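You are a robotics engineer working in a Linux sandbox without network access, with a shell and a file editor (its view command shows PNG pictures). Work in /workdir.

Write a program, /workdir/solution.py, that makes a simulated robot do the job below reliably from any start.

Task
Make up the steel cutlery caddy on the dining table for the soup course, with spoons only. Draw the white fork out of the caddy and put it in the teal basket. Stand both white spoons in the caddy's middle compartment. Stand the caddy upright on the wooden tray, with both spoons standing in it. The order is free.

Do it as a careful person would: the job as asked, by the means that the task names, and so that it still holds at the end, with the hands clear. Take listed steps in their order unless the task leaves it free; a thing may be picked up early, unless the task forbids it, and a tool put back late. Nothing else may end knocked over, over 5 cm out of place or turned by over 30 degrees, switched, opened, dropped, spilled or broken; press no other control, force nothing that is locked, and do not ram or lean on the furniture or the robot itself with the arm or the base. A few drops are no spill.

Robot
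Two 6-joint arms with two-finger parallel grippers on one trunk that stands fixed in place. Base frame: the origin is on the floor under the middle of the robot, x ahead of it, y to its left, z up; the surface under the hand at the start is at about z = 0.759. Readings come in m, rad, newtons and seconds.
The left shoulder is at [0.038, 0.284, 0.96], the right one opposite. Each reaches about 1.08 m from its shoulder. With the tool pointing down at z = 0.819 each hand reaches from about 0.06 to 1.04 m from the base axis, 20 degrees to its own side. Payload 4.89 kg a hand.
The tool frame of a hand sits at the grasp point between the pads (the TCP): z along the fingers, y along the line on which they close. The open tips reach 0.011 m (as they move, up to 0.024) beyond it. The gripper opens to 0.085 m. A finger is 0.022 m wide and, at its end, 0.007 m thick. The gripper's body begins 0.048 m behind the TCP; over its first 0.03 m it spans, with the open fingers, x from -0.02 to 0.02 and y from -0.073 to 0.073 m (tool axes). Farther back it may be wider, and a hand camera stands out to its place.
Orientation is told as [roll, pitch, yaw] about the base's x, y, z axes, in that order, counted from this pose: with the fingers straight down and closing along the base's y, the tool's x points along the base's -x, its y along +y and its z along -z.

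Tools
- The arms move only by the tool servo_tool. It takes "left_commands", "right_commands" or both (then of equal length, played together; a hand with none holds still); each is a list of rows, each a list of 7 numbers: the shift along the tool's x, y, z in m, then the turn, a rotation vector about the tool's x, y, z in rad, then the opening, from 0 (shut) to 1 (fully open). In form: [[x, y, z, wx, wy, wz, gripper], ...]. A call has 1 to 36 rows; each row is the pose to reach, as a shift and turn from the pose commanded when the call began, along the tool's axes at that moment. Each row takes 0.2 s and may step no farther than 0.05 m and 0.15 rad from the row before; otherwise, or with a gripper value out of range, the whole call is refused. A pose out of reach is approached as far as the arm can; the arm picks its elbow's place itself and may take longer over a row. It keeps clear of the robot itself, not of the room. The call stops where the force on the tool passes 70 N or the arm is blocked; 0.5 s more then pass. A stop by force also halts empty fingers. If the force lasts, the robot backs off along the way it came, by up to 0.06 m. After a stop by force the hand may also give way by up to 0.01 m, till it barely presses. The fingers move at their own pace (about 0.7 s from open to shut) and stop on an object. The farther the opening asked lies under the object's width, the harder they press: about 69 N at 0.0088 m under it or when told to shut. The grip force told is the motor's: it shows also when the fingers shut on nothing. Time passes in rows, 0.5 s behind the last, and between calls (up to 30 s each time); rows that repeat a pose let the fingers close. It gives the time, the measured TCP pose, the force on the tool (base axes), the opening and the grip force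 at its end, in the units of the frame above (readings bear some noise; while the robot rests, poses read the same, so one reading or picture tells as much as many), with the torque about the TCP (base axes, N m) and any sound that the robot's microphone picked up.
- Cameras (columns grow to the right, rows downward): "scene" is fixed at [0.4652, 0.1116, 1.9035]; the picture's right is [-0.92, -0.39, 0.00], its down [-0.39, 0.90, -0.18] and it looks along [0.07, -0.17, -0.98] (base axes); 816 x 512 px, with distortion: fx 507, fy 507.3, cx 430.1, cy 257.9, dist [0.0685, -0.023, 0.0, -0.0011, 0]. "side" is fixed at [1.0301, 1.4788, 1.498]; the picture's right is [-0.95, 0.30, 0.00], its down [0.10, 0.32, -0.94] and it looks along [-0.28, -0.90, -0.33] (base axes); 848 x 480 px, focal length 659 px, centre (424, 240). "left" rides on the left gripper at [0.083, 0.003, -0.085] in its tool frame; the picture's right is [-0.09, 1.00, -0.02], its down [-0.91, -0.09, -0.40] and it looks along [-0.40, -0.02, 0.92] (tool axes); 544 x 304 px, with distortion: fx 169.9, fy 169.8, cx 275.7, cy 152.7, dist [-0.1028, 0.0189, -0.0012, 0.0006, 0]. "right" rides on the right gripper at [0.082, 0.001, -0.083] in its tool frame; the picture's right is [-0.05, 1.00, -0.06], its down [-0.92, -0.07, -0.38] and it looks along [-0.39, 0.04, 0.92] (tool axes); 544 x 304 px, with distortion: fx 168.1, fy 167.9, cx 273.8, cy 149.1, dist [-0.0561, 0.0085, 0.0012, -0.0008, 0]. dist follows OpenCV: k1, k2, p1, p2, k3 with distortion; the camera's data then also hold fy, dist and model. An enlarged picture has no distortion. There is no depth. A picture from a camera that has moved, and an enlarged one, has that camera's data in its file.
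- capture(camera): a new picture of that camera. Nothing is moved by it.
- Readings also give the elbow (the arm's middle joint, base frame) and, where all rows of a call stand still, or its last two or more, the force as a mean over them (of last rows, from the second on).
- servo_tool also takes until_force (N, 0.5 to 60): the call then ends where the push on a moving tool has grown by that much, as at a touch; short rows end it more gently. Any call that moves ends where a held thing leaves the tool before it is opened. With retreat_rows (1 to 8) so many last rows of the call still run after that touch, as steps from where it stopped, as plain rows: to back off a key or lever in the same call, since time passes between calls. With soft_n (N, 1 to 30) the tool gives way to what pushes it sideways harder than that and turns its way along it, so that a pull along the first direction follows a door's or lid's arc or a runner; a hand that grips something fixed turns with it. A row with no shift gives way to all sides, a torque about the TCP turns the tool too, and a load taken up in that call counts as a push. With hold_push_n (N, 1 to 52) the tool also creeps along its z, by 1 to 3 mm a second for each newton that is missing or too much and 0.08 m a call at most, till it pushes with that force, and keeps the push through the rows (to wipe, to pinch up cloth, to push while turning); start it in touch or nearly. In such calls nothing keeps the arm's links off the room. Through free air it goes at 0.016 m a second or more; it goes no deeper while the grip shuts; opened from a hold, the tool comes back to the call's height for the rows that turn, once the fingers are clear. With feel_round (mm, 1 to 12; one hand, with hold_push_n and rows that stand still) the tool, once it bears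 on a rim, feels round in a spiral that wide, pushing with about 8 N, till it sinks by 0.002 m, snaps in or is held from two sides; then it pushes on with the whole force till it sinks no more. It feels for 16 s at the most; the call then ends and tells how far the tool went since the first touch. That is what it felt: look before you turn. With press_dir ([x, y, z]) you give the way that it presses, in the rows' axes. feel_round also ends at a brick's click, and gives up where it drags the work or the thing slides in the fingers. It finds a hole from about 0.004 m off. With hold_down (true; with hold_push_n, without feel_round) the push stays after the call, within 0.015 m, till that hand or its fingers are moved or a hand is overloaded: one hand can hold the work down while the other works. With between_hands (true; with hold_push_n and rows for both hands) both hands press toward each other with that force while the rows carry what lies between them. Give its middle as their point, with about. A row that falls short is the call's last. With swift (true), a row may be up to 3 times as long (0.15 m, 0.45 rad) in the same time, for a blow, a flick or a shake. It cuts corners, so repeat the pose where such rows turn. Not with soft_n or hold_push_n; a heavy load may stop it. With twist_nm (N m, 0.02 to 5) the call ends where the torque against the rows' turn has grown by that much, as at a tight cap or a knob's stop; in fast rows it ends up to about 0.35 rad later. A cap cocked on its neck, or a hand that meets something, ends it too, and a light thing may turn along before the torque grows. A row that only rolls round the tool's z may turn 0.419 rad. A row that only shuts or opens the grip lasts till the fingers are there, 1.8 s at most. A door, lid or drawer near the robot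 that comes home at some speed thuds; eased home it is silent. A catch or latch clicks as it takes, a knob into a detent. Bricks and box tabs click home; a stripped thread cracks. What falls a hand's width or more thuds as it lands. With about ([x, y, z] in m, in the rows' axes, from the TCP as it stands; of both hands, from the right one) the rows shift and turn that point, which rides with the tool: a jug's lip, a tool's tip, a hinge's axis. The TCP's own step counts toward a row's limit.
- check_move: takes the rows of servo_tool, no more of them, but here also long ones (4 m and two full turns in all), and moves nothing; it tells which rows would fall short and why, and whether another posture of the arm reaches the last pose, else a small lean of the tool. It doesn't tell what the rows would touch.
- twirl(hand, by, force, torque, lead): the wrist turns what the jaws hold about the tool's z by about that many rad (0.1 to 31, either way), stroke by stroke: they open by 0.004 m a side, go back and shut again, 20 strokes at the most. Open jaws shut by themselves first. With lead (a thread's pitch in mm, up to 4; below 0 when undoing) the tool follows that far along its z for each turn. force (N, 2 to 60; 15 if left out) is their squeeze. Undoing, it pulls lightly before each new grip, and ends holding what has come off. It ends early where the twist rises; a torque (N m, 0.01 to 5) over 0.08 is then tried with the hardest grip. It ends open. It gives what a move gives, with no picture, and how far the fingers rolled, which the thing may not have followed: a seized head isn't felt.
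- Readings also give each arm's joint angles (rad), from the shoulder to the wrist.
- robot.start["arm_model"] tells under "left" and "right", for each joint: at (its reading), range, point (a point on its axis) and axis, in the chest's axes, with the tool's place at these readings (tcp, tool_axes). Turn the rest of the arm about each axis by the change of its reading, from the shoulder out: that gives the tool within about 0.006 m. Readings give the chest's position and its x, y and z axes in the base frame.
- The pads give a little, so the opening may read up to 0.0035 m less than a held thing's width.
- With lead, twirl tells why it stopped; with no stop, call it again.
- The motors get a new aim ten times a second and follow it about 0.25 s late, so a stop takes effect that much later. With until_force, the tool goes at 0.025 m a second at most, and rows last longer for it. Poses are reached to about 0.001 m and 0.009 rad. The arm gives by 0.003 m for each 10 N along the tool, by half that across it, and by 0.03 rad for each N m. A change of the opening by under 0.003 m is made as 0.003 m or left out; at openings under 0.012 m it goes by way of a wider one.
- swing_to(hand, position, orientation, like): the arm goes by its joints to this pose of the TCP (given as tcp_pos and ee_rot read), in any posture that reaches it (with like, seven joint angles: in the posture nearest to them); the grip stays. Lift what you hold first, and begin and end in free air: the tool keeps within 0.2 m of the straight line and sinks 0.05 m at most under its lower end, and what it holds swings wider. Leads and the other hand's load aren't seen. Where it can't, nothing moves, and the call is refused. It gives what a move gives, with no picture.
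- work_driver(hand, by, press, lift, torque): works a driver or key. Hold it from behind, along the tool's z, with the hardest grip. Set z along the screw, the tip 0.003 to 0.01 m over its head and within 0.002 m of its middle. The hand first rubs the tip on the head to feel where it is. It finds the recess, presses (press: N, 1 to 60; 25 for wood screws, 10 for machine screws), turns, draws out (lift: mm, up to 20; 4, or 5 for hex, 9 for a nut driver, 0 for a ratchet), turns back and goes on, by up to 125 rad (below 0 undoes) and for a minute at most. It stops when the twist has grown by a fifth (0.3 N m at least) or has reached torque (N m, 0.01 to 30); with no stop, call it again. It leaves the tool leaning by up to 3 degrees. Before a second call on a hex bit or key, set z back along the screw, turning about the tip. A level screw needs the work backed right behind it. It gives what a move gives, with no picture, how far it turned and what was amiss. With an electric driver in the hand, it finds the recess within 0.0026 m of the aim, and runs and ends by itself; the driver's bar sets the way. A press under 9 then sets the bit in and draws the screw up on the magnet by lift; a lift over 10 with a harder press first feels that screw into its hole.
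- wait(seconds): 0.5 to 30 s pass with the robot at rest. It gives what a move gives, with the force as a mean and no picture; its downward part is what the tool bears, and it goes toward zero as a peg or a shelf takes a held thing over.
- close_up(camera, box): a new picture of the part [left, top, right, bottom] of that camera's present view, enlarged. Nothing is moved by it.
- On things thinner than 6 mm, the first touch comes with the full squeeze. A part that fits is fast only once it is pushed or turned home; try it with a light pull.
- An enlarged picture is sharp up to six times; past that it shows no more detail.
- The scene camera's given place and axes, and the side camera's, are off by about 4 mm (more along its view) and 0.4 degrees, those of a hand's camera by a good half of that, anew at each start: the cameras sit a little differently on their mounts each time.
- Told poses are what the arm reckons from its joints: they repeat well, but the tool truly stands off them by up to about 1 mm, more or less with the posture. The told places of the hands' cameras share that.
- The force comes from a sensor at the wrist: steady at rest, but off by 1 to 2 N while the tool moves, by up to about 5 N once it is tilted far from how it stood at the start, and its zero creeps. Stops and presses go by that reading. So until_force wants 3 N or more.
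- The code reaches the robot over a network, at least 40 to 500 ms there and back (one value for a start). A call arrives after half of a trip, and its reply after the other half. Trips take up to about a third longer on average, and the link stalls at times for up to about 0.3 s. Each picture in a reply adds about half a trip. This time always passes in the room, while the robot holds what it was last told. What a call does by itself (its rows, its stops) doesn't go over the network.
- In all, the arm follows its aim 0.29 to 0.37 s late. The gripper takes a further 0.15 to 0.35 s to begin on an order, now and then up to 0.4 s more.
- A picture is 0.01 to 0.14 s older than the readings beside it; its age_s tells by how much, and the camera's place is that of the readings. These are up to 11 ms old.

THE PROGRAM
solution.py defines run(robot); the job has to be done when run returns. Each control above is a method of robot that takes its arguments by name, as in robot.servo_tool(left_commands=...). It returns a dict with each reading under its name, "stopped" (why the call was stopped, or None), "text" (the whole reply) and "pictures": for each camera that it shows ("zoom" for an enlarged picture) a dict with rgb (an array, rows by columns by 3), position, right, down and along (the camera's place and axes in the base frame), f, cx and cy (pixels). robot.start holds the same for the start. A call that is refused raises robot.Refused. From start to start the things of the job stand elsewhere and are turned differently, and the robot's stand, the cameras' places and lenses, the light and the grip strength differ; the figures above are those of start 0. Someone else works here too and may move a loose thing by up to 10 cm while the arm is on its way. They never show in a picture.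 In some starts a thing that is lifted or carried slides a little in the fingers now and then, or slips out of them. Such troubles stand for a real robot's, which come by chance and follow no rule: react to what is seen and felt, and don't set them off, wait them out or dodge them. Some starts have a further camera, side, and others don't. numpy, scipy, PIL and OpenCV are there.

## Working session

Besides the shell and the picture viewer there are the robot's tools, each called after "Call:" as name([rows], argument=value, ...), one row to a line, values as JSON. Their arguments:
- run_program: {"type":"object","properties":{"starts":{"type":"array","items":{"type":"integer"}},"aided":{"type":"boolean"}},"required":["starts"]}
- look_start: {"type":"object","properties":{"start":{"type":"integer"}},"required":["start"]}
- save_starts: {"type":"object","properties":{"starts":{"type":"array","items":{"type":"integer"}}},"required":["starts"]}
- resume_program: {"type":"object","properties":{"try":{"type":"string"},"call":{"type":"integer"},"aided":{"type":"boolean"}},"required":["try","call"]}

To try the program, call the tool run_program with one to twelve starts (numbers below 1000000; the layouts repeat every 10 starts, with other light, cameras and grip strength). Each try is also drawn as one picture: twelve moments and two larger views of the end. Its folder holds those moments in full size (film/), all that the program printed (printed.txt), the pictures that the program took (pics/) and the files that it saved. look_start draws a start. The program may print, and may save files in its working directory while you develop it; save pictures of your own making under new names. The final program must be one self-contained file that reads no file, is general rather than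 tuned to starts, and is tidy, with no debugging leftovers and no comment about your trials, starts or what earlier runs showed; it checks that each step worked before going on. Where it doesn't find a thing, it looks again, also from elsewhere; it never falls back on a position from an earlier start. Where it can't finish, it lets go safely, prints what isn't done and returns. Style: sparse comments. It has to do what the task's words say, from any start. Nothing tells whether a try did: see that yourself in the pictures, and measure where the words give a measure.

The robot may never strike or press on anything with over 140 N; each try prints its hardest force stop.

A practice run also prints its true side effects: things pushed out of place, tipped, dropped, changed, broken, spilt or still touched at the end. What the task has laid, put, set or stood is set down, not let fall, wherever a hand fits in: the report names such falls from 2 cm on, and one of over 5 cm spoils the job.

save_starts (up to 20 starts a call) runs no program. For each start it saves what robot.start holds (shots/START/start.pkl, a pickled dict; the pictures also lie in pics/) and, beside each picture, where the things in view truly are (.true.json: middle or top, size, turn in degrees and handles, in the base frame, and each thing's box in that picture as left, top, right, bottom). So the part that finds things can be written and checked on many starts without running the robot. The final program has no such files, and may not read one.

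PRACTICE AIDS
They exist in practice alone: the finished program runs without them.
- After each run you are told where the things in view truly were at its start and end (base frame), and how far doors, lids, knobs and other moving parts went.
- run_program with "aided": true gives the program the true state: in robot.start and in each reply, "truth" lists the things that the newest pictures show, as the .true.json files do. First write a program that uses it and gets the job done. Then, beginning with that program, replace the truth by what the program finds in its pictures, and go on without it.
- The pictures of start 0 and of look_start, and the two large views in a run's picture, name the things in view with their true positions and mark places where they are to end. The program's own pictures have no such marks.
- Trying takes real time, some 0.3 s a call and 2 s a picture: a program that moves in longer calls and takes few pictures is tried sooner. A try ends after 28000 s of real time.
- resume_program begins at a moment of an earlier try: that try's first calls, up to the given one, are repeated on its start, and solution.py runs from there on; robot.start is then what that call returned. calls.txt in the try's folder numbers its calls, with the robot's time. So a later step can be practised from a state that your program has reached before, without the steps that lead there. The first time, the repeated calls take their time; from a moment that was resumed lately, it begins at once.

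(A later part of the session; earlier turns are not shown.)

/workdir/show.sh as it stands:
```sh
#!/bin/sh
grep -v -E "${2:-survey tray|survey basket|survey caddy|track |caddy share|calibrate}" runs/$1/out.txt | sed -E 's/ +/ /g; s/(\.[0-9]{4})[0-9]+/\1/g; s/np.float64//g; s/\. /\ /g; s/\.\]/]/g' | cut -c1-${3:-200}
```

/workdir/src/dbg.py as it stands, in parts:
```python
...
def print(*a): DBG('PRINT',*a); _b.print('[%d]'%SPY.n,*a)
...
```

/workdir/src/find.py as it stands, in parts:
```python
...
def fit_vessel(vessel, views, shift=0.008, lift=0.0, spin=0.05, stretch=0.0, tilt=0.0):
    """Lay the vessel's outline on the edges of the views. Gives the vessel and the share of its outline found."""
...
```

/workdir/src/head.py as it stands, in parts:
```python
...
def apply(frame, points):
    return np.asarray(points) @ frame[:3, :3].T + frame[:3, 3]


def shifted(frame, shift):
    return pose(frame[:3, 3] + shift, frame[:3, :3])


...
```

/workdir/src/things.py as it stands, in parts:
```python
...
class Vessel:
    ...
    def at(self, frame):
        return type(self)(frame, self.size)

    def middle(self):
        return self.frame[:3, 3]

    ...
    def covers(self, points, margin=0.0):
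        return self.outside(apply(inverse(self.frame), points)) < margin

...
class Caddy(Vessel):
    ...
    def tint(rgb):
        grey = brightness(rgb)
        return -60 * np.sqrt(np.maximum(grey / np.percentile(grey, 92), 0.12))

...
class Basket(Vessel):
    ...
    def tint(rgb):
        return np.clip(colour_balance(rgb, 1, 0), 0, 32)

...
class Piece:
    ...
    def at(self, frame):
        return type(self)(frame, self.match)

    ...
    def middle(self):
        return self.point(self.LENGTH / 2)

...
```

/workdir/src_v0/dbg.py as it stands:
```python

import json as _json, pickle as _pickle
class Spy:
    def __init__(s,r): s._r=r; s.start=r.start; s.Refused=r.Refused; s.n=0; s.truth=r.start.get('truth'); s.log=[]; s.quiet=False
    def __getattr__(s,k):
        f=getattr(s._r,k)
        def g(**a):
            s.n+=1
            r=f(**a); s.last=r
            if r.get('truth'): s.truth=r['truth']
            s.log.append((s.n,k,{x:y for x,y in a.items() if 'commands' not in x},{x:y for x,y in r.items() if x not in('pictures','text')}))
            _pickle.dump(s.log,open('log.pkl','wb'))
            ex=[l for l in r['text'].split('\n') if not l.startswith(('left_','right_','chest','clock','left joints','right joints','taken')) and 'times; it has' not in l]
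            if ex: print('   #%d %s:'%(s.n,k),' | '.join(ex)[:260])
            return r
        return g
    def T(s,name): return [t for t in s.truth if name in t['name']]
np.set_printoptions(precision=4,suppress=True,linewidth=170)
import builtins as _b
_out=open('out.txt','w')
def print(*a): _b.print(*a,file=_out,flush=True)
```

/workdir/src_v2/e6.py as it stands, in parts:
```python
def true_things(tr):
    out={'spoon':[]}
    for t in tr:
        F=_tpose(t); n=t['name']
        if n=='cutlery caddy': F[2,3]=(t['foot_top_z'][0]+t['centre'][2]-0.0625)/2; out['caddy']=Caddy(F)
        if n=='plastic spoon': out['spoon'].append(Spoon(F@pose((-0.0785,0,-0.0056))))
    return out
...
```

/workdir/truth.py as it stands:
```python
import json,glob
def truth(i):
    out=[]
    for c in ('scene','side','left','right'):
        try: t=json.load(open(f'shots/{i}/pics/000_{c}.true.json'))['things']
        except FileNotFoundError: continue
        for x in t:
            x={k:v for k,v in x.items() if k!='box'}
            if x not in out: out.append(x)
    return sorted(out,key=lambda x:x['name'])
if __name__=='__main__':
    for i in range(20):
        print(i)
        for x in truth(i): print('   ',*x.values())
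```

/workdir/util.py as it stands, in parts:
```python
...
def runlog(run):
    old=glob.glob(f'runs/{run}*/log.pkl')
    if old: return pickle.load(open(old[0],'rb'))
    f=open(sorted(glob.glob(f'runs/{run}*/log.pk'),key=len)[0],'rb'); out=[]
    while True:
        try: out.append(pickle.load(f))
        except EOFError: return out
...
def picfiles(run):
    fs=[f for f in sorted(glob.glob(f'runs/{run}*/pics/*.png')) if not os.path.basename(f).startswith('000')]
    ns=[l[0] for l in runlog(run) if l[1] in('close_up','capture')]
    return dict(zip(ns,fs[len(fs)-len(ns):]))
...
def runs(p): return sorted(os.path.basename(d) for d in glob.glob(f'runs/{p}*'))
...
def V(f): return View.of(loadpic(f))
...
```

```bash
cd /workdir && cat pv.py t15.py w.py; cat util.py | head -60
```

```text
from util import *
import sys
# pv.py out cols run:n,n,n run:n ...
ims=[]
for spec in sys.argv[3:]:
    run,ns=spec.split(':'); f=picfiles(run)
    for n in ns.split(','):
        im=cv2.imread(f[int(n)]); im=bright(im.astype(np.float32)); s=480/max(im.shape[:2]); im=cv2.resize(im,None,fx=s,fy=s,interpolation=cv2.INTER_AREA)
        c=np.zeros((480,480,3),np.uint8); c[:im.shape[0],:im.shape[1]]=im
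        cv2.putText(c,f'{run[-6:]}:{n}',(5,20),0,0.6,(0,255,255),2); ims.append(c)
cols=int(sys.argv[2])
while len(ims)%cols: ims.append(np.zeros_like(ims[0]))
cv2.imwrite(sys.argv[1],np.vstack([np.hstack(ims[i:i+cols]) for i in range(0,len(ims),cols)]))
from t4 import *
res=[]
for run in runs('013')+runs('015')+runs('016'):
    log=runlog(run); pf=picfiles(run)
    tr=lambda m:[x[3]['truth'] for x in log if x[0]<=m and x[1]=='servo_tool' and x[3].get('truth')][-1]
    for l in open(f'runs/{run}/out.txt'):
        if 'in basket' in l:
            n=int(l[1:].split()[0]); T=true_things(tr(n)); v=V(pf[n]); b,sh=fit_vessel(T['basket'].at(shifted(T['basket'].frame,(0.004,-0.003,0))),[v])
            res.append('%s:%s %.2f %.0f'%(run[-3:],'in' if 'fork' in T and b.covers(T['fork'].middle()) else 'OUT' if 'fork' in T else '?',sh,white_on_floor(b,v)*1e6))
print(' | '.join(res))
from util import *
import sys
run=sys.argv[1]; a,b=int(sys.argv[2]),int(sys.argv[3])
for n,k,arg,r in runlog(run):
    if a<=n<=b and 'left_width' in r:
        print(n,k,arg if k!='close_up' else arg['camera'],r['clock'],'L',r['left_width'],r['left_grasp_force'],'R',r['right_width'],r['right_grasp_force'],r['left_tcp_pos'],r['right_tcp_pos'],[(t['name'][-5:],t['centre'],t['yaw'],t.get('tilt')) for t in r.get('truth',[]) if 'plastic' in t['name'] and (len(sys.argv)<5 or sys.argv[4] in t['name'])] if k!='close_up' else '')
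import json,pickle,cv2,numpy as np,glob,os
from mont import *
from truth import truth
exec(open('src/head.py').read())
np.set_printoptions(precision=4,suppress=True,linewidth=170)
def loadpic(path):
    p=json.load(open(path[:-4]+'.json'))
    p={k:(np.array(v) if isinstance(v,list) else v) for k,v in p.items()}
    p['rgb']=cv2.imread(path)[:,:,::-1].copy(); return p
def runpic(run,n): return loadpic(glob.glob(f'runs/{run}*/pics/{n:03d}_*.png')[0])
def runlog(run):
    old=glob.glob(f'runs/{run}*/log.pkl')
    if old: return pickle.load(open(old[0],'rb'))
    f=open(sorted(glob.glob(f'runs/{run}*/log.pk'),key=len)[0],'rb'); out=[]
    while True:
        try: out.append(pickle.load(f))
        except EOFError: return out
def toolat(log,n,h):
    r=[l[3] for l in log if l[0]<=n and h+'_tcp_pos' in l[3]][-1]
    return pose(r[h+'_tcp_pos'],Rotation.from_euler('xyz',r[h+'_ee_rot']).as_matrix()@FINGERS_DOWN)
def proj(p,P):
    d=np.asarray(P)-p['position']; z=d@p['along']
    return np.stack([p['cx']+p['f']*(d@p['right'])/z,p['cy']+p['f']*(d@p['down'])/z],-1)
def rect(p,o,a,b,ra,rb,res,grid=0.01):
    A,B=np.meshgrid(np.arange(*ra,res),np.arange(*rb,res))
    uv=proj(p,o+A[...,None]*a+B[...,None]*b).astype(np.float32)
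    im=bright(cv2.remap(p['rgb'][:,:,::-1],uv[...,0],uv[...,1],cv2.INTER_LINEAR),0.5)
    if grid:
        for i in range(int(np.ceil(ra[0]/grid)),int(ra[1]/grid)+1):
            for j in range(int(np.ceil(rb[0]/grid)),int(rb[1]/grid)+1):
                cv2.circle(im,(int(round((i*grid-ra[0])/res)),int(round((j*grid-rb[0])/res))),2 if i==0 and j==0 else 1,(0,0,255) if i%5==0 or j%5==0 else (0,255,255),-1)
    return im
def picfiles(run):
    fs=[f for f in sorted(glob.glob(f'runs/{run}*/pics/*.png')) if not os.path.basename(f).startswith('000')]
    ns=[l[0] for l in runlog(run) if l[1] in('close_up','capture')]
    return dict(zip(ns,fs[len(fs)-len(ns):]))
def runpic(run,n): return loadpic(picfiles(run)[n])
def tpose(t): return pose(t.get('centre',t.get('top')),turn(UP*rad(t['yaw']))@turn([0,-rad(t.get('tilt',0)),0]))
def inhand(run):
    log=runlog(run)
    for n,k,a,r in log:
        if 'left_tcp_pos' not in r: continue
        for h in ('left','right'):
            if r[h+'_grasp_force']<3: continue
            T=toolat(log,n,h)
            ts=[t for t in r['truth'] if 'centre' in t and 'basket' not in t['name'] and (('cutlery' in t['name'])==(r[h+'_grasp_force']>42))]
            t=min(ts,key=lambda t:np.linalg.norm(t['centre']-T[:3,3]))
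            if np.linalg.norm(t['centre']-T[:3,3])>0.12: continue
            X=inverse(T)@tpose(t)
            print(n,r['clock'],h,t['name'],(X[:3,3]*1000).round(0),'pitch %.0f yaw %.0f'%(np.degrees(np.arctan2(-X[0,0],-X[2,0])),np.degrees(np.arcsin(X[1,0]))),r[h+'_width'],r[h+'_grasp_force'])
def tagged(run):
    f=picfiles(run); out={}
    for l in open(glob.glob(f'runs/{run}*/out.txt')[0]):
        if l.startswith('pic '):
            _,n,t=l.split()[:3]; out.setdefault(t,[]).append((int(n),f[int(n)]))
    return out
def runs(p): return sorted(os.path.basename(d) for d in glob.glob(f'runs/{p}*'))
DBG=print
for _m in ('things','view','find'): exec(open(f'src/{_m}.py').read())
def V(f): return View.of(loadpic(f))
```

```bash
cd /workdir && grep -h "in basket" runs/017*/out.txt runs/018*/out.txt | cut -c1-70 | tr '\n' ';'; python3 pv.py v/a.png 2 018_start127:49 018_start129:48
```

```text
[69 117s] in basket 0.9762450882105819 2277.0;[50 79s] in basket 0.9209073376664053 2258.9999999999995;[57 102s] in basket 0.9386202959928692 2509.0;[121 235s] in basket 0.9414606595997929 3454.9999999999995;[57 115s] in basket 0.9632621932637015 2744.0;[55 98s] in basket 0.9572118834465416 2621.9999999999995;[66 109s] in basket 0.9755096492703396 2962.0;[116 282s] in basket 0.9908282472200982 2715.9999999999995;[56 100s] in basket 0.8983433919898532 2931.9999999999995;[52 83s] in basket 0.8666934570451179 2666.0;[51 99s] in basket 0.8309316913366153 2588.0;[52 88s] in basket 0.9754188964533816 208.0;[95 160s] in basket 0.9362038970639868 2829.0;[48 86s] in basket 0.8124595167886765 153.0;[95 170s] in basket 0.8844492020144203 2938.9999999999995;[52 94s] in basket 0.9594701472946867 2774.9999999999995;[47 79s] in basket 0.817856215373324 3031.0;[47 67s] in basket 0.9579859375714546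 109.99999999999999;[93 134s] in basket 0.9517996336452729 3103.0;[49 96s] in basket 0.9771205752582668 2643.0;[49 90s] in basket 0.9523360036890992 969.9999999999999;[49 83s] in basket 0.8644415046629094 98.0;[90 156s] in basket 0.9126639902509114 2405.0;[48 77s] in basket 0.8562026159399462 781.9999999999999;
```

View /workdir/v/a.png

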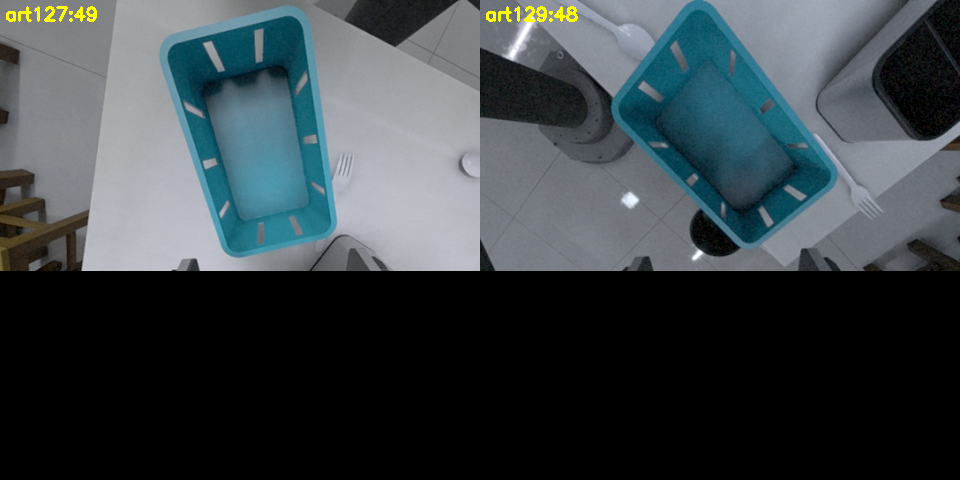

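```bash
cd /workdir && cat > t15.py <<'EOF'
from t4 import *
def wof(basket, view):
    step = 0.001
    x, y = np.meshgrid(*(np.arange(-half, half, step) for half in basket.size[:2] / 2 - 0.01))
    colours, seen = view.colours(apply(basket.frame, np.dstack([x, y, np.full(x.shape, 0.008)])))
    colours = cv2.blur(colours, (3, 3))
    floor = cv2.morphologyEx(colours, cv2.MORPH_OPEN, cv2.getStructuringElement(cv2.MORPH_ELLIPSE, (45, 45)))
    teal = basket.tint(colours)
    a = seen & (teal < 0.55 * np.median(teal))
    b = seen & (colours[...,0] - floor[...,0] > 0.3 * np.median(colours[...,1]))
    return a.sum(), b.sum(), (a&b).sum()
res=[]
for run in runs('013')+runs('015')+runs('016')+runs('017')+runs('018'):
    log=runlog(run); pf=picfiles(run)
    tr=lambda m:[x[3]['truth'] for x in log if x[0]<=m and x[1]=='servo_tool' and x[3].get('truth')][-1]
    for l in open(f'runs/{run}/out.txt'):
        if 'in basket' in l:
            n=int(l[1:].split()[0]); T=true_things(tr(n)); v=V(pf[n]); b,sh=fit_vessel(T['basket'].at(shifted(T['basket'].frame,(0.004,-0.003,0))),[v])
            res.append('%s:%s %.2f %s'%(run[-3:],'in' if 'fork' in T and b.covers(T['fork'].middle()) else 'OUT' if 'fork' in T else '?',sh,' '.join(map(str,wof(b,v)))))
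print(' | '.join(res))
EOF
python3 t15.py
```

```text
t30:in 0.96 2821 2810 2671 | t31:OUT 0.69 80 8 0 | t31:OUT 0.70 103 4 0 | t31:OUT 0.70 78 7 0 | t31:OUT 0.73 90 29 0 | t31:OUT 0.71 54 28 0 | t31:in 0.70 2495 4054 2289 | t32:in 0.76 2602 2671 2383 | t33:OUT 0.65 0 0 0 | t33:in 0.64 2438 2633 2408 | t34:in 0.70 2798 2527 2387 | t35:in 0.81 3779 2621 2510 | t36:in 0.74 2561 3571 2457 | t37:in 0.92 2598 2820 2455 | t39:in 0.68 3682 3655 3010 | 100:in 0.98 2408 2699 2361 | 101:in 0.87 2955 3138 2753 | 102:in 0.76 3101 2897 2453 | 103:in 0.98 2593 2282 2171 | 104:in 0.87 3077 2562 2421 | 105:in 0.50 2998 2241 2194 | 106:in 0.67 2141 2533 1951 | 107:in 0.75 2467 2403 2047 | 109:in 0.91 2304 2324 1876 | 109:in 0.90 2285 2229 1845 | t38:in 0.59 2739 2639 2248 | 100:in 0.98 2297 2792 2206 | 109:in 0.92 2264 2541 2020 | 111:in 0.85 2489 3622 2378 | 112:in 0.92 3436 2856 2432 | 113:in 0.67 2657 2345 2252 | 114:in 0.89 2617 2663 2395 | 115:in 0.96 2951 2502 2300 | 116:in 0.66 2661 2605 2465 | 117:in 0.83 2900 2749 2302 | t38:in 0.54 2687 2810 2429 | 120:in 0.98 2548 2720 2487 | 121:OUT 0.74 147 14 0 | 121:in 0.73 2753 3169 2525 | 122:OUT 0.85 184 0 0 | 122:in 0.83 2939 3630 2805 | 123:in 0.81 2739 2774 2638 | 124:in 0.74 3015 2959 2582 | 125:OUT 0.87 107 0 0 | 125:in 0.88 3093 2806 2699 | 126:in 0.94 2640 2906 2486 | 127:OUT 0.73 955 0 0 | 128:OUT 0.72 131 0 0 | 128:in 0.72 2375 2407 2113 | 129:OUT 0.77 816 34 10
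```

```bash
cd /workdir && ./show.sh 018_start121 | sed -n '/DROP spoon/,$p' | head -70 | cut -c1-190
```

```text
[111 198s] DROP spoon 0.083
[114 207s] servo_tool heard: thud
[114 207s] PRINT Looking again: dropped on purpose.
[120 212s] known 0.91 tray [1.024 0.228 0.759] 129 err [ 1.6 -0.8 -1.5] -0.2deg
[120 212s] known 0.91 basket [ 0.925 -0.305 0.759] 36 err [-0.4 1.1 -0.2] 0.0deg
[120 212s] known 0.86 caddy [ 0.875 -0.024 0.759] 46 err [ 1.4 -0.8 -0.6] -0.3deg
[129 229s] guesses [([0.7, 0.1], (0.84)), ([0.36, -0.16], (0.73)), ([0.36, 0.26], (0.67)), ([0.42, 0.31], (0.62)), ([0.27, 0.53], (0.62))]
[132 234s] examined spoon m0.85 [0.664 0.133 0.769] tilt 0 up 1.00 err head[-0 0 0] foot[-0 1 -1] true tilt 0
[135 237s] examined spoon m0.81 [0.664 0.132 0.769] tilt 0 up 1.00 err head[-1 -0 -0] foot[-1 1 -1] true tilt 0
[136 237s] plan 2.07 right pad [90 0 16] tilt 54 roll 0 open 0.023 lean 54 -> 24 slack 0.36 0.72 spot [ 4 0 10] yaw 0 elev 78 face 1
[139 250s] recheck spoon m0.82 [0.664 0.133 0.77 ] tilt 0 up 1.00 err head[-0 0 0] foot[-0 0 -0] true tilt 0
[141 256s] recheck spoon m0.83 [0.664 0.132 0.77 ] tilt -0 up 1.00 err head[-0 0 1] foot[-0 1 1] true tilt 0
[143 261s] at grasp False [ 0.2849 -0.5787 -0.2704] [-1.3 1.5 -0.6]
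[144 264s] gripped 0.0106 37.0 0.0096 [ 0.1849 -0.4787 -0.3704] [-1.26 1.69 -0.64]
[149 271s] in hand 2 spoon m0.72 [ 0.89 -0.008 1.028] tilt 77 up 0.23 err head[-0 0 -0] foot[-0 1 3] true tilt 78
[151 279s] servo_tool stopped in row 29 (right hand): the force on the tool changed by as much as was asked; the commanded pose now lies on the row's line, as far along as the tool got
[151 279s] lowered True 0.0002 [-0.4 -0.1 0.9]
[152 279s] gone? [(0.5444)] 0.8312
[153 281s] released 0.0145 0.0146 [-0.75 -0.17 0.37]
[161 291s] known 0.92 tray [1.024 0.228 0.759] 129 err [ 1.5 -0.8 -1.5] -0.1deg
[161 291s] known 0.92 basket [ 0.925 -0.305 0.759] 36 err [-0.4 1.1 -0.2] -0.2deg
[161 291s] known 0.85 caddy [ 0.875 -0.024 0.759] 46 err [ 1.4 -0.7 -0.7] -0.3deg
[170 308s] contents [668, 1534, 801] ['0.00', '0.36', '0.08']
[170 308s] standing head[ 28 -1 127] foot[-28 1 10] spoon m0.75 [ 0.895 -0.004 0.886] tilt 61 up 0.48 err head[-2 -1 -2] foot[-2 -1 1] true tilt 62
[170 308s] guesses [([0.36, -0.16], (0.72)), ([0.36, 0.26], (0.66))]
[173 318s] examined spoon m0.30 [ 0.402 -0.2 0.76 ] tilt 1 up -1.00 err head[297 379 5] foot[344 479 6] true tilt 1
[178 326s] examined spoon m0.14 [0.311 0.228 0.761] tilt 1 up -1.00 err head[-108 543 -2] foot[-69 450 -0] true tilt 1
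[184 328s] guesses [([0.84, 0.08], (0.71)), ([0.98, -0.09], (0.63))]
[187 335s] examined spoon m0.81 [0.845 0.126 0.76 ] tilt 1 up -1.00 err head[-101 -0 -1] foot[160 -2 4] true tilt 1
[190 340s] examined spoon m0.78 [0.846 0.127 0.759] tilt 1 up -1.00 err head[-102 -1 0] foot[158 -2 4] true tilt 1
[191 340s] check_move left hand would fall short: row 7 (row 7: joint 3 at its end (1 is at the shoulder); short by 0.006 m and 0.035 rad; another posture of the arm reaches the last pose)
[193 340s] check_move left hand would fall short: row 7 (row 7: joint 3 at its end (1 is at the shoulder); short by 0.015 m and 0.087 rad; another posture of the arm reaches the last pose)
[195 340s] check_move left hand would fall short: row 7 (row 7: joint 3 at its end (1 is at the shoulder); short by 0.007 m and 0.035 rad; another posture of the arm reaches the last pose)
[197 340s] check_move left hand would fall short: row 7 (row 7: joint 3 at its end (1 is at the shoulder); short by 0.006 m and 0.035 rad; another posture of the arm reaches the last pose)
[199 340s] check_move left hand would fall short: row 7 (row 7: joint 3 at its end (1 is at the shoulder); short by 0.012 m and 0.07 rad; another posture of the arm reaches the last pose)
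[201 340s] plan 9.23 left pad [95 0 -1] tilt 43 roll 0 open 0.023 lean 42 -> 36 slack 0.72 0.31 spot [-13 18 20] yaw 0 elev 79 face -1
[202 340s] plan 21.87 left pad [131 0 3] tilt 21 roll 0 open 0.050 lean 20 -> 20 slack 0.70 0.25 spot [ 916 -179 768] yaw 170 elev 1 face -1
[204 346s] recheck spoon m0.79 [0.847 0.127 0.759] tilt 0 up -1.00 err head[-102 -2 0] foot[159 -2 3] true tilt 1
[206 354s] recheck spoon m0.81 [0.845 0.128 0.759] tilt 1 up -1.00 err head[-102 -0 0] foot[158 -2 4] true tilt 1
[207 357s] servo_tool stopped in row 12 (left hand): the force on the tool changed by as much as was asked; the commanded pose now lies on the row's line, as far along as the tool got
[207 357s] at grasp True [0.9475 2.7745 6.3566] [-1.9 0.4 -0.2]
[209 360s] gripped 0.029 0.0 0.0347 [0.9475 2.7745 6.3566] [-1.56 -0.35 -0.53]
[210 363s] PRINT Looking again: the fingers did not close on the spoon as they should.
[218 373s] known 0.90 tray [1.024 0.228 0.759] 129 err [ 1.2 -0.5 -1.5] -0.2deg
[218 373s] known 0.93 basket [ 0.925 -0.305 0.759] 36 err [-0.5 1.1 -0.2] 0.0deg
[218 373s] known 0.85 caddy [ 0.875 -0.024 0.758] 46 err [ 1.4 -0.7 -1 ] -0.3deg
[227 389s] contents [643, 1559, 801] ['0.00', '0.36', '0.06']
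[227 389s] standing head[ 28 -0 127] foot[-28 1 10] spoon m0.75 [ 0.895 -0.004 0.886] tilt 61 up 0.49 err head[-2 -1 -1] foot[-2 -1 2] true tilt 62
[227 389s] guesses [([0.36, -0.16], (0.72)), ([0.36, 0.26], (0.66)), ([0.33, 0.23], (0.64)), ([0.42, 0.31], (0.64))]
[230 400s] examined spoon m0.30 [ 0.4 -0.197 0.76 ] tilt 1 up -1.00 err head[295 382 5] foot[342 482 6] true tilt 1
[235 408s] examined spoon m0.14 [0.314 0.229 0.768] tilt 0 up 1.00 err head[-110 540 -10] foot[-56 435 7] true tilt 1
[238 410s] examined spoon m0.16 [0.29 0.21 0.768] tilt -0 up 1.00 err head[-87 561 -9] foot[-26 450 7] true tilt 1
[244 412s] guesses [([0.84, 0.08], (0.68))]
[247 419s] examined spoon m0.79 [0.843 0.125 0.768] tilt -0 up 1.00 err head[-99 2 -9] foot[161 -2 9] true tilt 1
[250 424s] examined spoon m0.77 [0.845 0.127 0.759] tilt 1 up -1.00 err head[-102 -1 -1] foot[158 -2 4] true tilt 1
[251 424s] plan 7.55 left pad [95 0 -1] tilt 43 roll 0 open 0.023 lean 42 -> 39 slack 0.73 0.34 spot [-14 18 15] yaw 0 elev 82 face -1
[253 429s] recheck spoon m0.81 [0.846 0.127 0.76 ] tilt 1 up -1.00 err head[-102 -1 -1] foot[158 -2 3] true tilt 1
[255 437s] recheck spoon m0.80 [0.845 0.127 0.76 ] tilt 1 up -1.00 err head[-102 -0 -1] foot[158 -2 3] true tilt 1
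[257 442s] servo_tool stopped in row 7 (left hand): the force on the tool changed by as much as was asked; the commanded pose now lies on the row's line, as far along as the tool got
[257 442s] at grasp True [0.214 0.6165 1.2824] [-2.3 -0.3 -1.8]
[259 446s] gripped 0.0106 37.5 0.0096 [ 0.514 -0.2835 1.4824] [-2.32 -0.47 -2.12]
[264 452s] in hand 6 spoon m0.72 [ 0.876 -0.001 1.029] tilt 79 up -0.19 err head[ -3 1 -25] foot[ 6 -2 33] true tilt 83
[266 459s] lowered False -0.0025 [ 1.7 -0.1 1.1]
[267 459s] gone? [] 0.8604
[268 462s] released 0.0152 0.0146 [ 1.57 -0.12 1.21]
[276 472s] known 0.90 tray [1.024 0.228 0.759] 129 err [ 1.2 -0.6 -1.5] -0.2deg
[276 472s] known 0.92 basket [ 0.925 -0.305 0.759] 36 err [-0.4 1.1 -0.2] -0.0deg
[276 472s] known 0.86 caddy [ 0.875 -0.024 0.758] 46 err [ 1.3 -0.7 -1.3] -0.4deg
[285 488s] contents [1282, 2012, 1136] ['0.00', '0.25', '0.10']
[285 488s] contents [361, 929, 542] ['0.00', '0.22', '0.08']
```

```bash
cd /workdir && ./show.sh 018_start121 "survey|track |caddy share|calibrate|known|check_move" | sed -n '/^\[285/,$p' | head -40 | cut -c1-190; python3 pv.py v/a.png 3 018_start121:190,204,206,253,282,285
```

```text
[285 488s] contents [1282, 2012, 1136] ['0.00', '0.25', '0.10']
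[285 488s] contents [361, 929, 542] ['0.00', '0.22', '0.08']
[285 488s] standing head[ 29 13 130] foot[-21 15 10] spoon m0.62 [0.885 0.006 0.889] tilt 64 up 0.42 err head[ 0 14 1] foot[ 1 13 -5] true tilt 61
[285 488s] standing head[ 29 -3 127] foot[-27 2 10] spoon m0.72 [ 0.897 -0.005 0.886] tilt 61 up 0.49 err head[-2 -2 -1] foot[-2 -0 0] true tilt 61
[288 501s] plan 3.17 left pad [-28 -8 97] tilt 0 roll 0 open 0.018 lean 30 -> 30 slack 0.76 0.36 spot [0 0 9] yaw -90 elev 0 face 1
[294 516s] at grasp False [ 0.7748 -0.4101 -0.1798] [ 0.4 -0.2 -2.3]
[295 518s] gripped 0.0026 48.6 0.003 [ 0.7748 -0.5101 0.0202] [ 0.48 -0.59 -2.1 ]
[296 518s] DROP caddy at 0.033 yaw -85
[299 525s] PRINT Looking again: dropped on purpose.
[315 549s] askew 0.82 21 caddy [0.924 0.064 0.791] 40 err [18.2 14.5 3.2] 0.5deg
[315 549s] contents [392, 1047] ['0.00', '0.26', '0.06']
[315 549s] contents [265, 132] ['0.00', '0.08', '0.00']
[315 549s] standing head[ 29 -24 118] foot[-26 22 9] spoon m0.73 [0.929 0.035 0.911] tilt 69 up -0.02 err head[ -4 4 -34] foot[ 7 -5 28] true tilt 87
[315 549s] standing head[ 22 -31 109] foot[-23 40 9] spoon m0.65 [0.93 0.028 0.9 ] tilt 55 up 0.26 err head[-15 0 -40] foot[10 -1 46] true tilt 87
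[318 561s] plan 2.78 left pad [ 4 43 101] tilt -15 roll 0 open 0.018 lean 36 -> 15 slack 0.66 0.45 spot [70 0 9] yaw -90 elev 0 face 1
[325 578s] at grasp False [-0.5687 -0.385 0.3344] [2 0.2 0.4]
[326 580s] gripped 0.004 51.2 0.004 [-0.6687 -0.485 0.2344] [1.63 0.07 0.25]
[331 587s] in hand 0.86 strayed 0.0021 tilt 20.7 caddy [1.016 0.312 0.858] 39 err [18.6 16.1 2.3] 0.5deg
[334 594s] servo_tool stopped in row 8 (left hand): the force on the tool changed by as much as was asked; the commanded pose now lies on the row's line, as far along as the tool got
[334 594s] lowered True 0.0008 [ 1 1 -1.6]
[335 594s] gone? [(0.4180), (0.3469)] 0.9433
[336 596s] released 0.0139 0.014 [ 0.97 0.91 -0.54]
[352 618s] contents [646, 1329, 1102] ['0.00', '0.33', '0.05']
[352 618s] standing head[ 27 -21 116] foot[-21 36 10] spoon m0.65 [1.018 0.284 0.885] tilt 52 up 0.51 err head[-26 3 -51] foot[36 -1 70] true tilt 66
[352 618s] guesses [([0.78, -0.04], (0.9)), ([0.36, -0.16], (0.73)), ([0.36, 0.26], (0.65)), ([0.42, 0.31], (0.62))]
[355 627s] examined spoon m0.81 [ 0.746 -0.08 0.761] tilt 1 up -1.00 err head[-102 1 -2] foot[158 1 3] true tilt 1
[358 630s] examined spoon m0.80 [ 0.747 -0.08 0.762] tilt 1 up -1.00 err head[-102 1 -3] foot[159 1 2] true tilt 1
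[359 630s] plan 8.82 left pad [93 0 -1] tilt 31 roll 0 open 0.023 lean 30 -> 51 slack 0.58 0.66 spot [-14 -8 20] yaw 0 elev 82 face -1
[360 630s] plan 16.21 left pad [67 0 0] tilt 21 roll 0 open 0.026 lean 20 -> 20 slack 0.60 0.27 spot [938 -24 768] yaw -157 elev 1 face -1
[363 643s] recheck spoon m0.84 [ 0.745 -0.079 0.762] tilt 1 up -1.00 err head[-102 -0 -3] foot[159 -0 2] true tilt 1
[365 648s] recheck spoon m0.82 [ 0.745 -0.079 0.762] tilt 1 up -1.00 err head[-102 -0 -4] foot[159 -1 1] true tilt 1
[367 654s] at grasp False [-0.0165 0.4364 0.1493] [1.2 0.7 0.2]
[368 656s] gripped 0.0083 38.3 0.0109 [-0.3165 0.5364 -0.0507] [1.37 0.73 0.08]
[372 660s] in hand 19 spoon m0.87 [ 0.821 -0.075 0.778] tilt -11 up -0.98 err head[-100 1 9] foot[157 0 -10] true tilt 2
[372 660s] not lowering ((0.0053), (0.2225)) [0.1076 0.1086 0.1447 0.4038 0.2482]
[376 663s] in hand 3 spoon m0.85 [ 0.787 -0.051 0.793] tilt 3 up -1.00 err head[-101 1 -13] foot[157 -1 23] true tilt 13
[378 667s] servo_tool stopped in row 9 (left hand): the force on the tool changed by as much as was asked; the commanded pose now lies on the row's line, as far along as the tool got
[378 667s] lowered True -0.0002 [0.6 0.6 0.6]
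[379 669s] released 0.0139 0.014 [ 0.61 0.77 -0.32]
[395 692s] contents [641, 1334, 1101] ['0.00', '0.34', '0.05']Traceback (most recent call last):
  File "/workdir/pv.py", line 8, in <module>
    im=cv2.imread(f[int(n)]); im=bright(im.astype(np.float32)); s=480/max(im.shape[:2]); im=cv2.resize(im,None,fx=s,fy=s,interpolation=cv2.INTER_AREA)
                  ~^^^^^^^^
KeyError: 282
```

View /workdir/v/a.png

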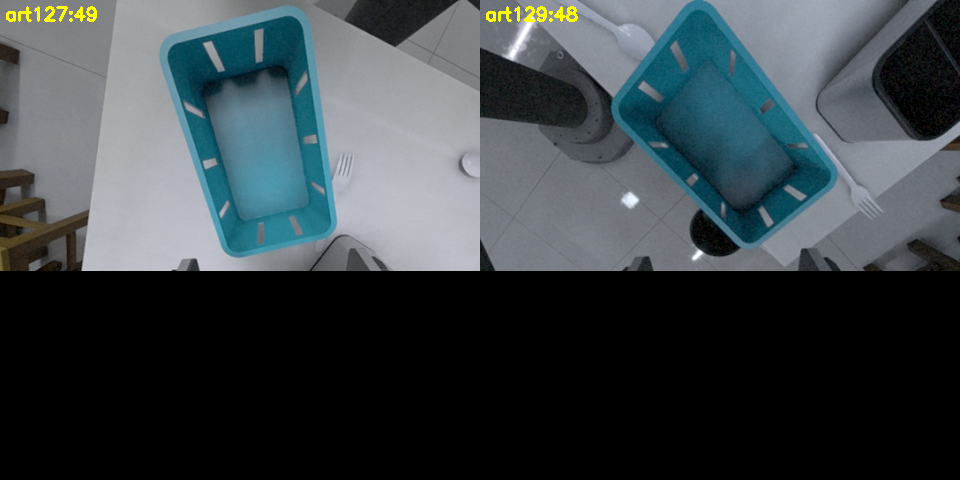

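```bash
cd /workdir && python3 w.py 018_start121 294 345 spoon | grep servo | sed -E 's/servo_tool//; s/array//g' | cut -c1-260 | head -30; ./show.sh 018_start121 "survey|track |caddy share|calibrate|known|check_move|contents|standing|guesses" | sed -n '/^\[379/,$p' | head -40 | cut -c1-170
```

```text
294  {'until_force': 3.0} 515.9 L 0.0175 0.0 R 0.0851 0.1 [0.8571, -0.0455, 0.8696] [0.3595, -0.6197, 1.157] [('spoon', [0.868, -0.008, 0.842], 43.0, 110), ('spoon', [0.88, -0.018, 0.841], 43.0, 61)]
295  {} 518.0 L 0.0026 48.6 R 0.0851 0.0 [0.8571, -0.0456, 0.8698] [0.3595, -0.6197, 1.1571] [('spoon', [0.869, -0.007, 0.841], 42.0, 110), ('spoon', [0.88, -0.018, 0.841], 43.0, 61)]
297  {} 520.9 L 0.0026 49.3 R 0.0851 0.0 [0.8573, -0.0456, 0.9402] [0.3597, -0.6197, 1.157] [('spoon', [0.869, -0.007, 0.912], 42.0, 110), ('spoon', [0.88, -0.018, 0.911], 42.0, 61)]
298  {} 523.3 L 0.0026 49.8 R 0.0851 0.1 [0.9071, 0.0425, 0.9406] [0.3598, -0.6196, 1.157] [('spoon', [0.92, 0.08, 0.912], 40.0, 110), ('spoon', [0.931, 0.069, 0.911], 40.0, 61)]
299  {} 524.8 L 0.0076 0.2 R 0.0851 0.0 [0.9068, 0.0421, 0.9409] [0.3595, -0.6197, 1.1571] [('spoon', [0.908, 0.072, 0.873], -50.0, 91), ('spoon', [0.776, -0.039, 0.766], -127.0, 178)]
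300  {} 526.4 L 0.0079 0.1 R 0.0851 0.0 [0.907, 0.0426, 0.9748] [0.3595, -0.6197, 1.1571] [('spoon', [0.908, 0.052, 0.863], -46.0, 92), ('spoon', [0.776, -0.039, 0.764], -127.0, 179)]
302  {} 531.8 L 0.0079 0.1 R 0.0851 0.0 [0.3609, 0.6205, 1.159] [0.3596, -0.6196, 1.1571] [('spoon', [0.907, 0.052, 0.862], -46.0, 93), ('spoon', [0.776, -0.039, 0.764], -127.0, 179)]
309  {} 538.2 L 0.0851 0.0 R 0.0851 0.1 [0.9034, 0.1541, 0.9998] [0.3595, -0.6197, 1.1571] [('spoon', [0.907, 0.052, 0.862], -46.0, 93), ('spoon', [0.776, -0.039, 0.764], -127.0, 179)]
312  {} 543.4 L 0.0851 0.0 R 0.0851 0.0 [0.3597, 0.6192, 1.1609] [0.3596, -0.6197, 1.1571] [('spoon', [0.907, 0.052, 0.862], -46.0, 93), ('spoon', [0.776, -0.039, 0.764], -127.0, 179)]
314  {} 548.6 L 0.0851 0.1 R 0.0851 0.0 [0.3599, 0.6194, 1.1609] [0.8725, -0.0725, 1.0087] [('spoon', [0.907, 0.052, 0.862], -46.0, 93), ('spoon', [0.776, -0.039, 0.764], -127.0, 179)]
317  {} 561.0 L 0.0851 0.1 R 0.0851 0.1 [0.36, 0.6193, 1.161] [0.3593, -0.6197, 1.1616] [('spoon', [0.907, 0.052, 0.862], -46.0, 93), ('spoon', [0.776, -0.039, 0.764], -127.0, 179)]
319  {} 565.4 L 0.0182 0.1 R 0.0851 0.0 [0.6003, 0.3344, 1.0509] [0.3594, -0.62, 1.1617] [('spoon', [0.907, 0.052, 0.862], -46.0, 93), ('spoon', [0.776, -0.039, 0.764], -127.0, 179)]
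320  {} 569.8 L 0.0182 0.2 R 0.0851 0.1 [0.8436, 0.0506, 0.9742] [0.3595, -0.62, 1.1616] [('spoon', [0.907, 0.052, 0.862], -46.0, 93), ('spoon', [0.776, -0.039, 0.764], -127.0, 179)]
322  {'until_force': 4.0} 572.5 L 0.0182 0.0 R 0.0851 0.0 [0.8436, 0.0527, 0.9403] [0.3595, -0.6199, 1.1616] [('spoon', [0.907, 0.052, 0.862], -46.0, 93), ('spoon', [0.776, -0.039, 0.764], -127.0, 179)]
324  {'until_force': 4.0} 575.8 L 0.0182 0.1 R 0.0851 0.1 [0.8632, 0.0697, 0.9039] [0.3595, -0.6199, 1.1616] [('spoon', [0.907, 0.052, 0.862], -46.0, 93), ('spoon', [0.776, -0.039, 0.764], -127.0, 179)]
325  {'until_force': 3.0} 578.0 L 0.0182 0.0 R 0.0851 0.2 [0.8647, 0.0706, 0.9008] [0.3595, -0.6199, 1.1616] [('spoon', [0.907, 0.052, 0.862], -46.0, 93), ('spoon', [0.776, -0.039, 0.764], -127.0, 179)]
326  {} 580.1 L 0.004 51.2 R 0.0851 0.1 [0.8646, 0.0705, 0.9007] [0.3594, -0.6199, 1.1616] [('spoon', [0.907, 0.051, 0.862], -45.0, 93), ('spoon', [0.776, -0.039, 0.764], -127.0, 179)]
328  {} 582.8 L 0.004 50.1 R 0.0851 0.0 [0.8656, 0.0708, 0.9694] [0.3596, -0.6199, 1.1616] [('spoon', [0.908, 0.053, 0.931], -45.0, 93), ('spoon', [0.776, -0.039, 0.764], -127.0, 179)]
329  {} 586.7 L 0.004 51.7 R 0.0851 0.0 [0.9549, 0.3177, 0.9691] [0.3597, -0.6198, 1.1616] [('spoon', [0.997, 0.299, 0.931], -46.0, 93), ('spoon', [0.776, -0.039, 0.764], -127.0, 179)]
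333  {'until_force': 6} 591.5 L 0.004 51.2 R 0.0851 0.0 [0.9544, 0.3175, 0.8913] [0.3596, -0.6199, 1.1616] [('spoon', [0.985, 0.289, 0.848], -13.0, 114), ('spoon', [0.776, -0.039, 0.764], -127.0, 179)]
334  {'until_force': 6} 593.7 L 0.004 51.1 R 0.0851 0.1 [0.9549, 0.3177, 0.8858] [0.3595, -0.6199, 1.1616] [('spoon', [0.986, 0.289, 0.843], -14.0, 114), ('spoon', [0.776, -0.039, 0.764], -127.0, 179)]
336  {} 596.3 L 0.0139 0.0 R 0.0851 0.1 [0.955, 0.3178, 0.8858] [0.3595, -0.6199, 1.1616] [('spoon', [0.986, 0.289, 0.843], -14.0, 114), ('spoon', [0.776, -0.039, 0.764], -127.0, 179)]
337  {} 598.9 L 0.0139 0.0 R 0.0851 0.1 [0.9446, 0.3097, 0.9337] [0.3595, -0.6199, 1.1616] [('spoon', [0.986, 0.289, 0.843], -14.0, 114), ('spoon', [0.776, -0.039, 0.764], -127.0, 179)]
338  {} 600.7 L 0.0139 0.1 R 0.0851 0.0 [0.9448, 0.3095, 0.9746] [0.3595, -0.6199, 1.1616] [('spoon', [0.986, 0.289, 0.843], -14.0, 114), ('spoon', [0.776, -0.039, 0.764], -127.0, 179)]
340  {} 604.7 L 0.0139 0.1 R 0.0851 0.1 [0.6525, 0.4655, 1.0664] [0.3595, -0.6199, 1.1616] [('spoon', [0.986, 0.289, 0.843], -14.0, 114), ('spoon', [0.776, -0.039, 0.764], -127.0, 179)]
341  {} 608.7 L 0.0139 0.1 R 0.0851 0.1 [0.3606, 0.6203, 1.1609] [0.3595, -0.6199, 1.1617] [('spoon', [0.986, 0.289, 0.843], -14.0, 114), ('spoon', [0.776, -0.039, 0.764], -127.0, 179)]
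[379 669s] released 0.0139 0.014 [ 0.61 0.77 -0.32]
[400 708s] examined spoon m0.78 [ 0.786 -0.051 0.761] tilt 1 up -1.00 err head[-102 0 -2] foot[158 1 3] true tilt 1
[403 711s] examined spoon m0.79 [ 0.786 -0.051 0.762] tilt 2 up -1.00 err head[-102 1 -3] foot[158 0 3] true tilt 1
[406 717s] plan 4.93 left pad [96 0 -2] tilt 49 roll 0 open 0.023 lean 48 -> 33 slack 0.63 0.46 spot [-14 -18 10] yaw 0 elev 82 face -1
[409 726s] recheck spoon m0.83 [ 0.786 -0.05 0.762] tilt 1 up -1.00 err head[-102 -0 -3] foot[159 0 2] true tilt 1
[411 734s] recheck spoon m0.83 [ 0.785 -0.051 0.762] tilt 1 up -1.00 err head[-102 0 -4] foot[158 0 1] true tilt 1
[413 740s] at grasp False [-0.5794 -0.0008 0.0574] [ 2.2 -1.1 -1.2]
[414 741s] servo_tool stopped in row 2 (left hand): the held thing left the tool; the commanded pose is now the measured one
[414 741s] gripped 0.0017 0.0 0.0096 [-0.5794 -0.0008 1.1574] [ 2.23 -1.19 -0.62]
[415 743s] PRINT Looking again: the fingers did not close on the spoon as they should.
[434 778s] examined spoon m0.84 [ 0.783 -0.04 0.761] tilt 1 up -1.00 err head[-101 0 -2] foot[159 -1 3] true tilt 1
[437 780s] examined spoon m0.86 [ 0.783 -0.04 0.762] tilt 1 up -1.00 err head[-100 0 -3] foot[160 -1 1] true tilt 1
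[438 780s] plan 5.24 left pad [96 0 -2] tilt 49 roll 0 open 0.023 lean 48 -> 33 slack 0.57 0.46 spot [-14 -18 10] yaw 0 elev 82 face -1
[442 794s] recheck spoon m0.85 [ 0.782 -0.04 0.762] tilt 1 up -1.00 err head[-102 -1 -3] foot[159 -1 1] true tilt 1
[444 800s] recheck spoon m0.85 [ 0.781 -0.04 0.762] tilt 0 up -1.00 err head[-102 -0 -4] foot[158 -1 -1] true tilt 1
[446 806s] at grasp False [-0.8571 -0.5899 0.4021] [ 2.4 -0.9 -1.3]
[447 809s] servo_tool stopped in row 4 (left hand): the held thing left the tool; the commanded pose is now the measured one
[447 809s] gripped 0.004 0.4 0.0096 [-0.3571 -0.5899 0.6021] [ 2.59 -0.77 -0.8 ]
[448 810s] PRINT Looking again: the fingers did not close on the spoon as they should.
[469 852s] examined spoon m0.79 [ 0.784 -0.049 0.761] tilt 1 up -1.00 err head[-103 0 -2] foot[158 -1 3] true tilt 1
[472 854s] examined spoon m0.81 [ 0.785 -0.049 0.762] tilt 1 up -1.00 err head[-102 1 -3] foot[158 -1 2] true tilt 1
[475 860s] plan 6.09 left pad [96 0 -2] tilt 49 roll 0 open 0.023 lean 48 -> 33 slack 0.63 0.46 spot [-14 -18 10] yaw 0 elev 82 face -1
[478 870s] recheck spoon m0.83 [ 0.785 -0.048 0.762] tilt 1 up -1.00 err head[-101 0 -3] foot[159 -1 2] true tilt 1
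[480 878s] recheck spoon m0.84 [ 0.785 -0.048 0.762] tilt 1 up -1.00 err head[-102 0 -3] foot[159 -2 1] true tilt 1
[482 883s] at grasp False [-0.3053 0.4031 0.3162] [ 2.6 -0.7 -0.9]
[483 886s] gripped 0.0 43.9 0.0096 [-0.6053 0.0031 0.9162] [ 3.22 -0.75 0.65]
[484 888s] PRINT Looking again: the fingers did not close on the spoon as they should.
[502 922s] END [('plastic fork', 175), ('plastic spoon', 114), ('plastic spoon', 179)] cpu 121
[502 922s] PRINT Not done: the two spoons do not stand in the middle compartment.
```

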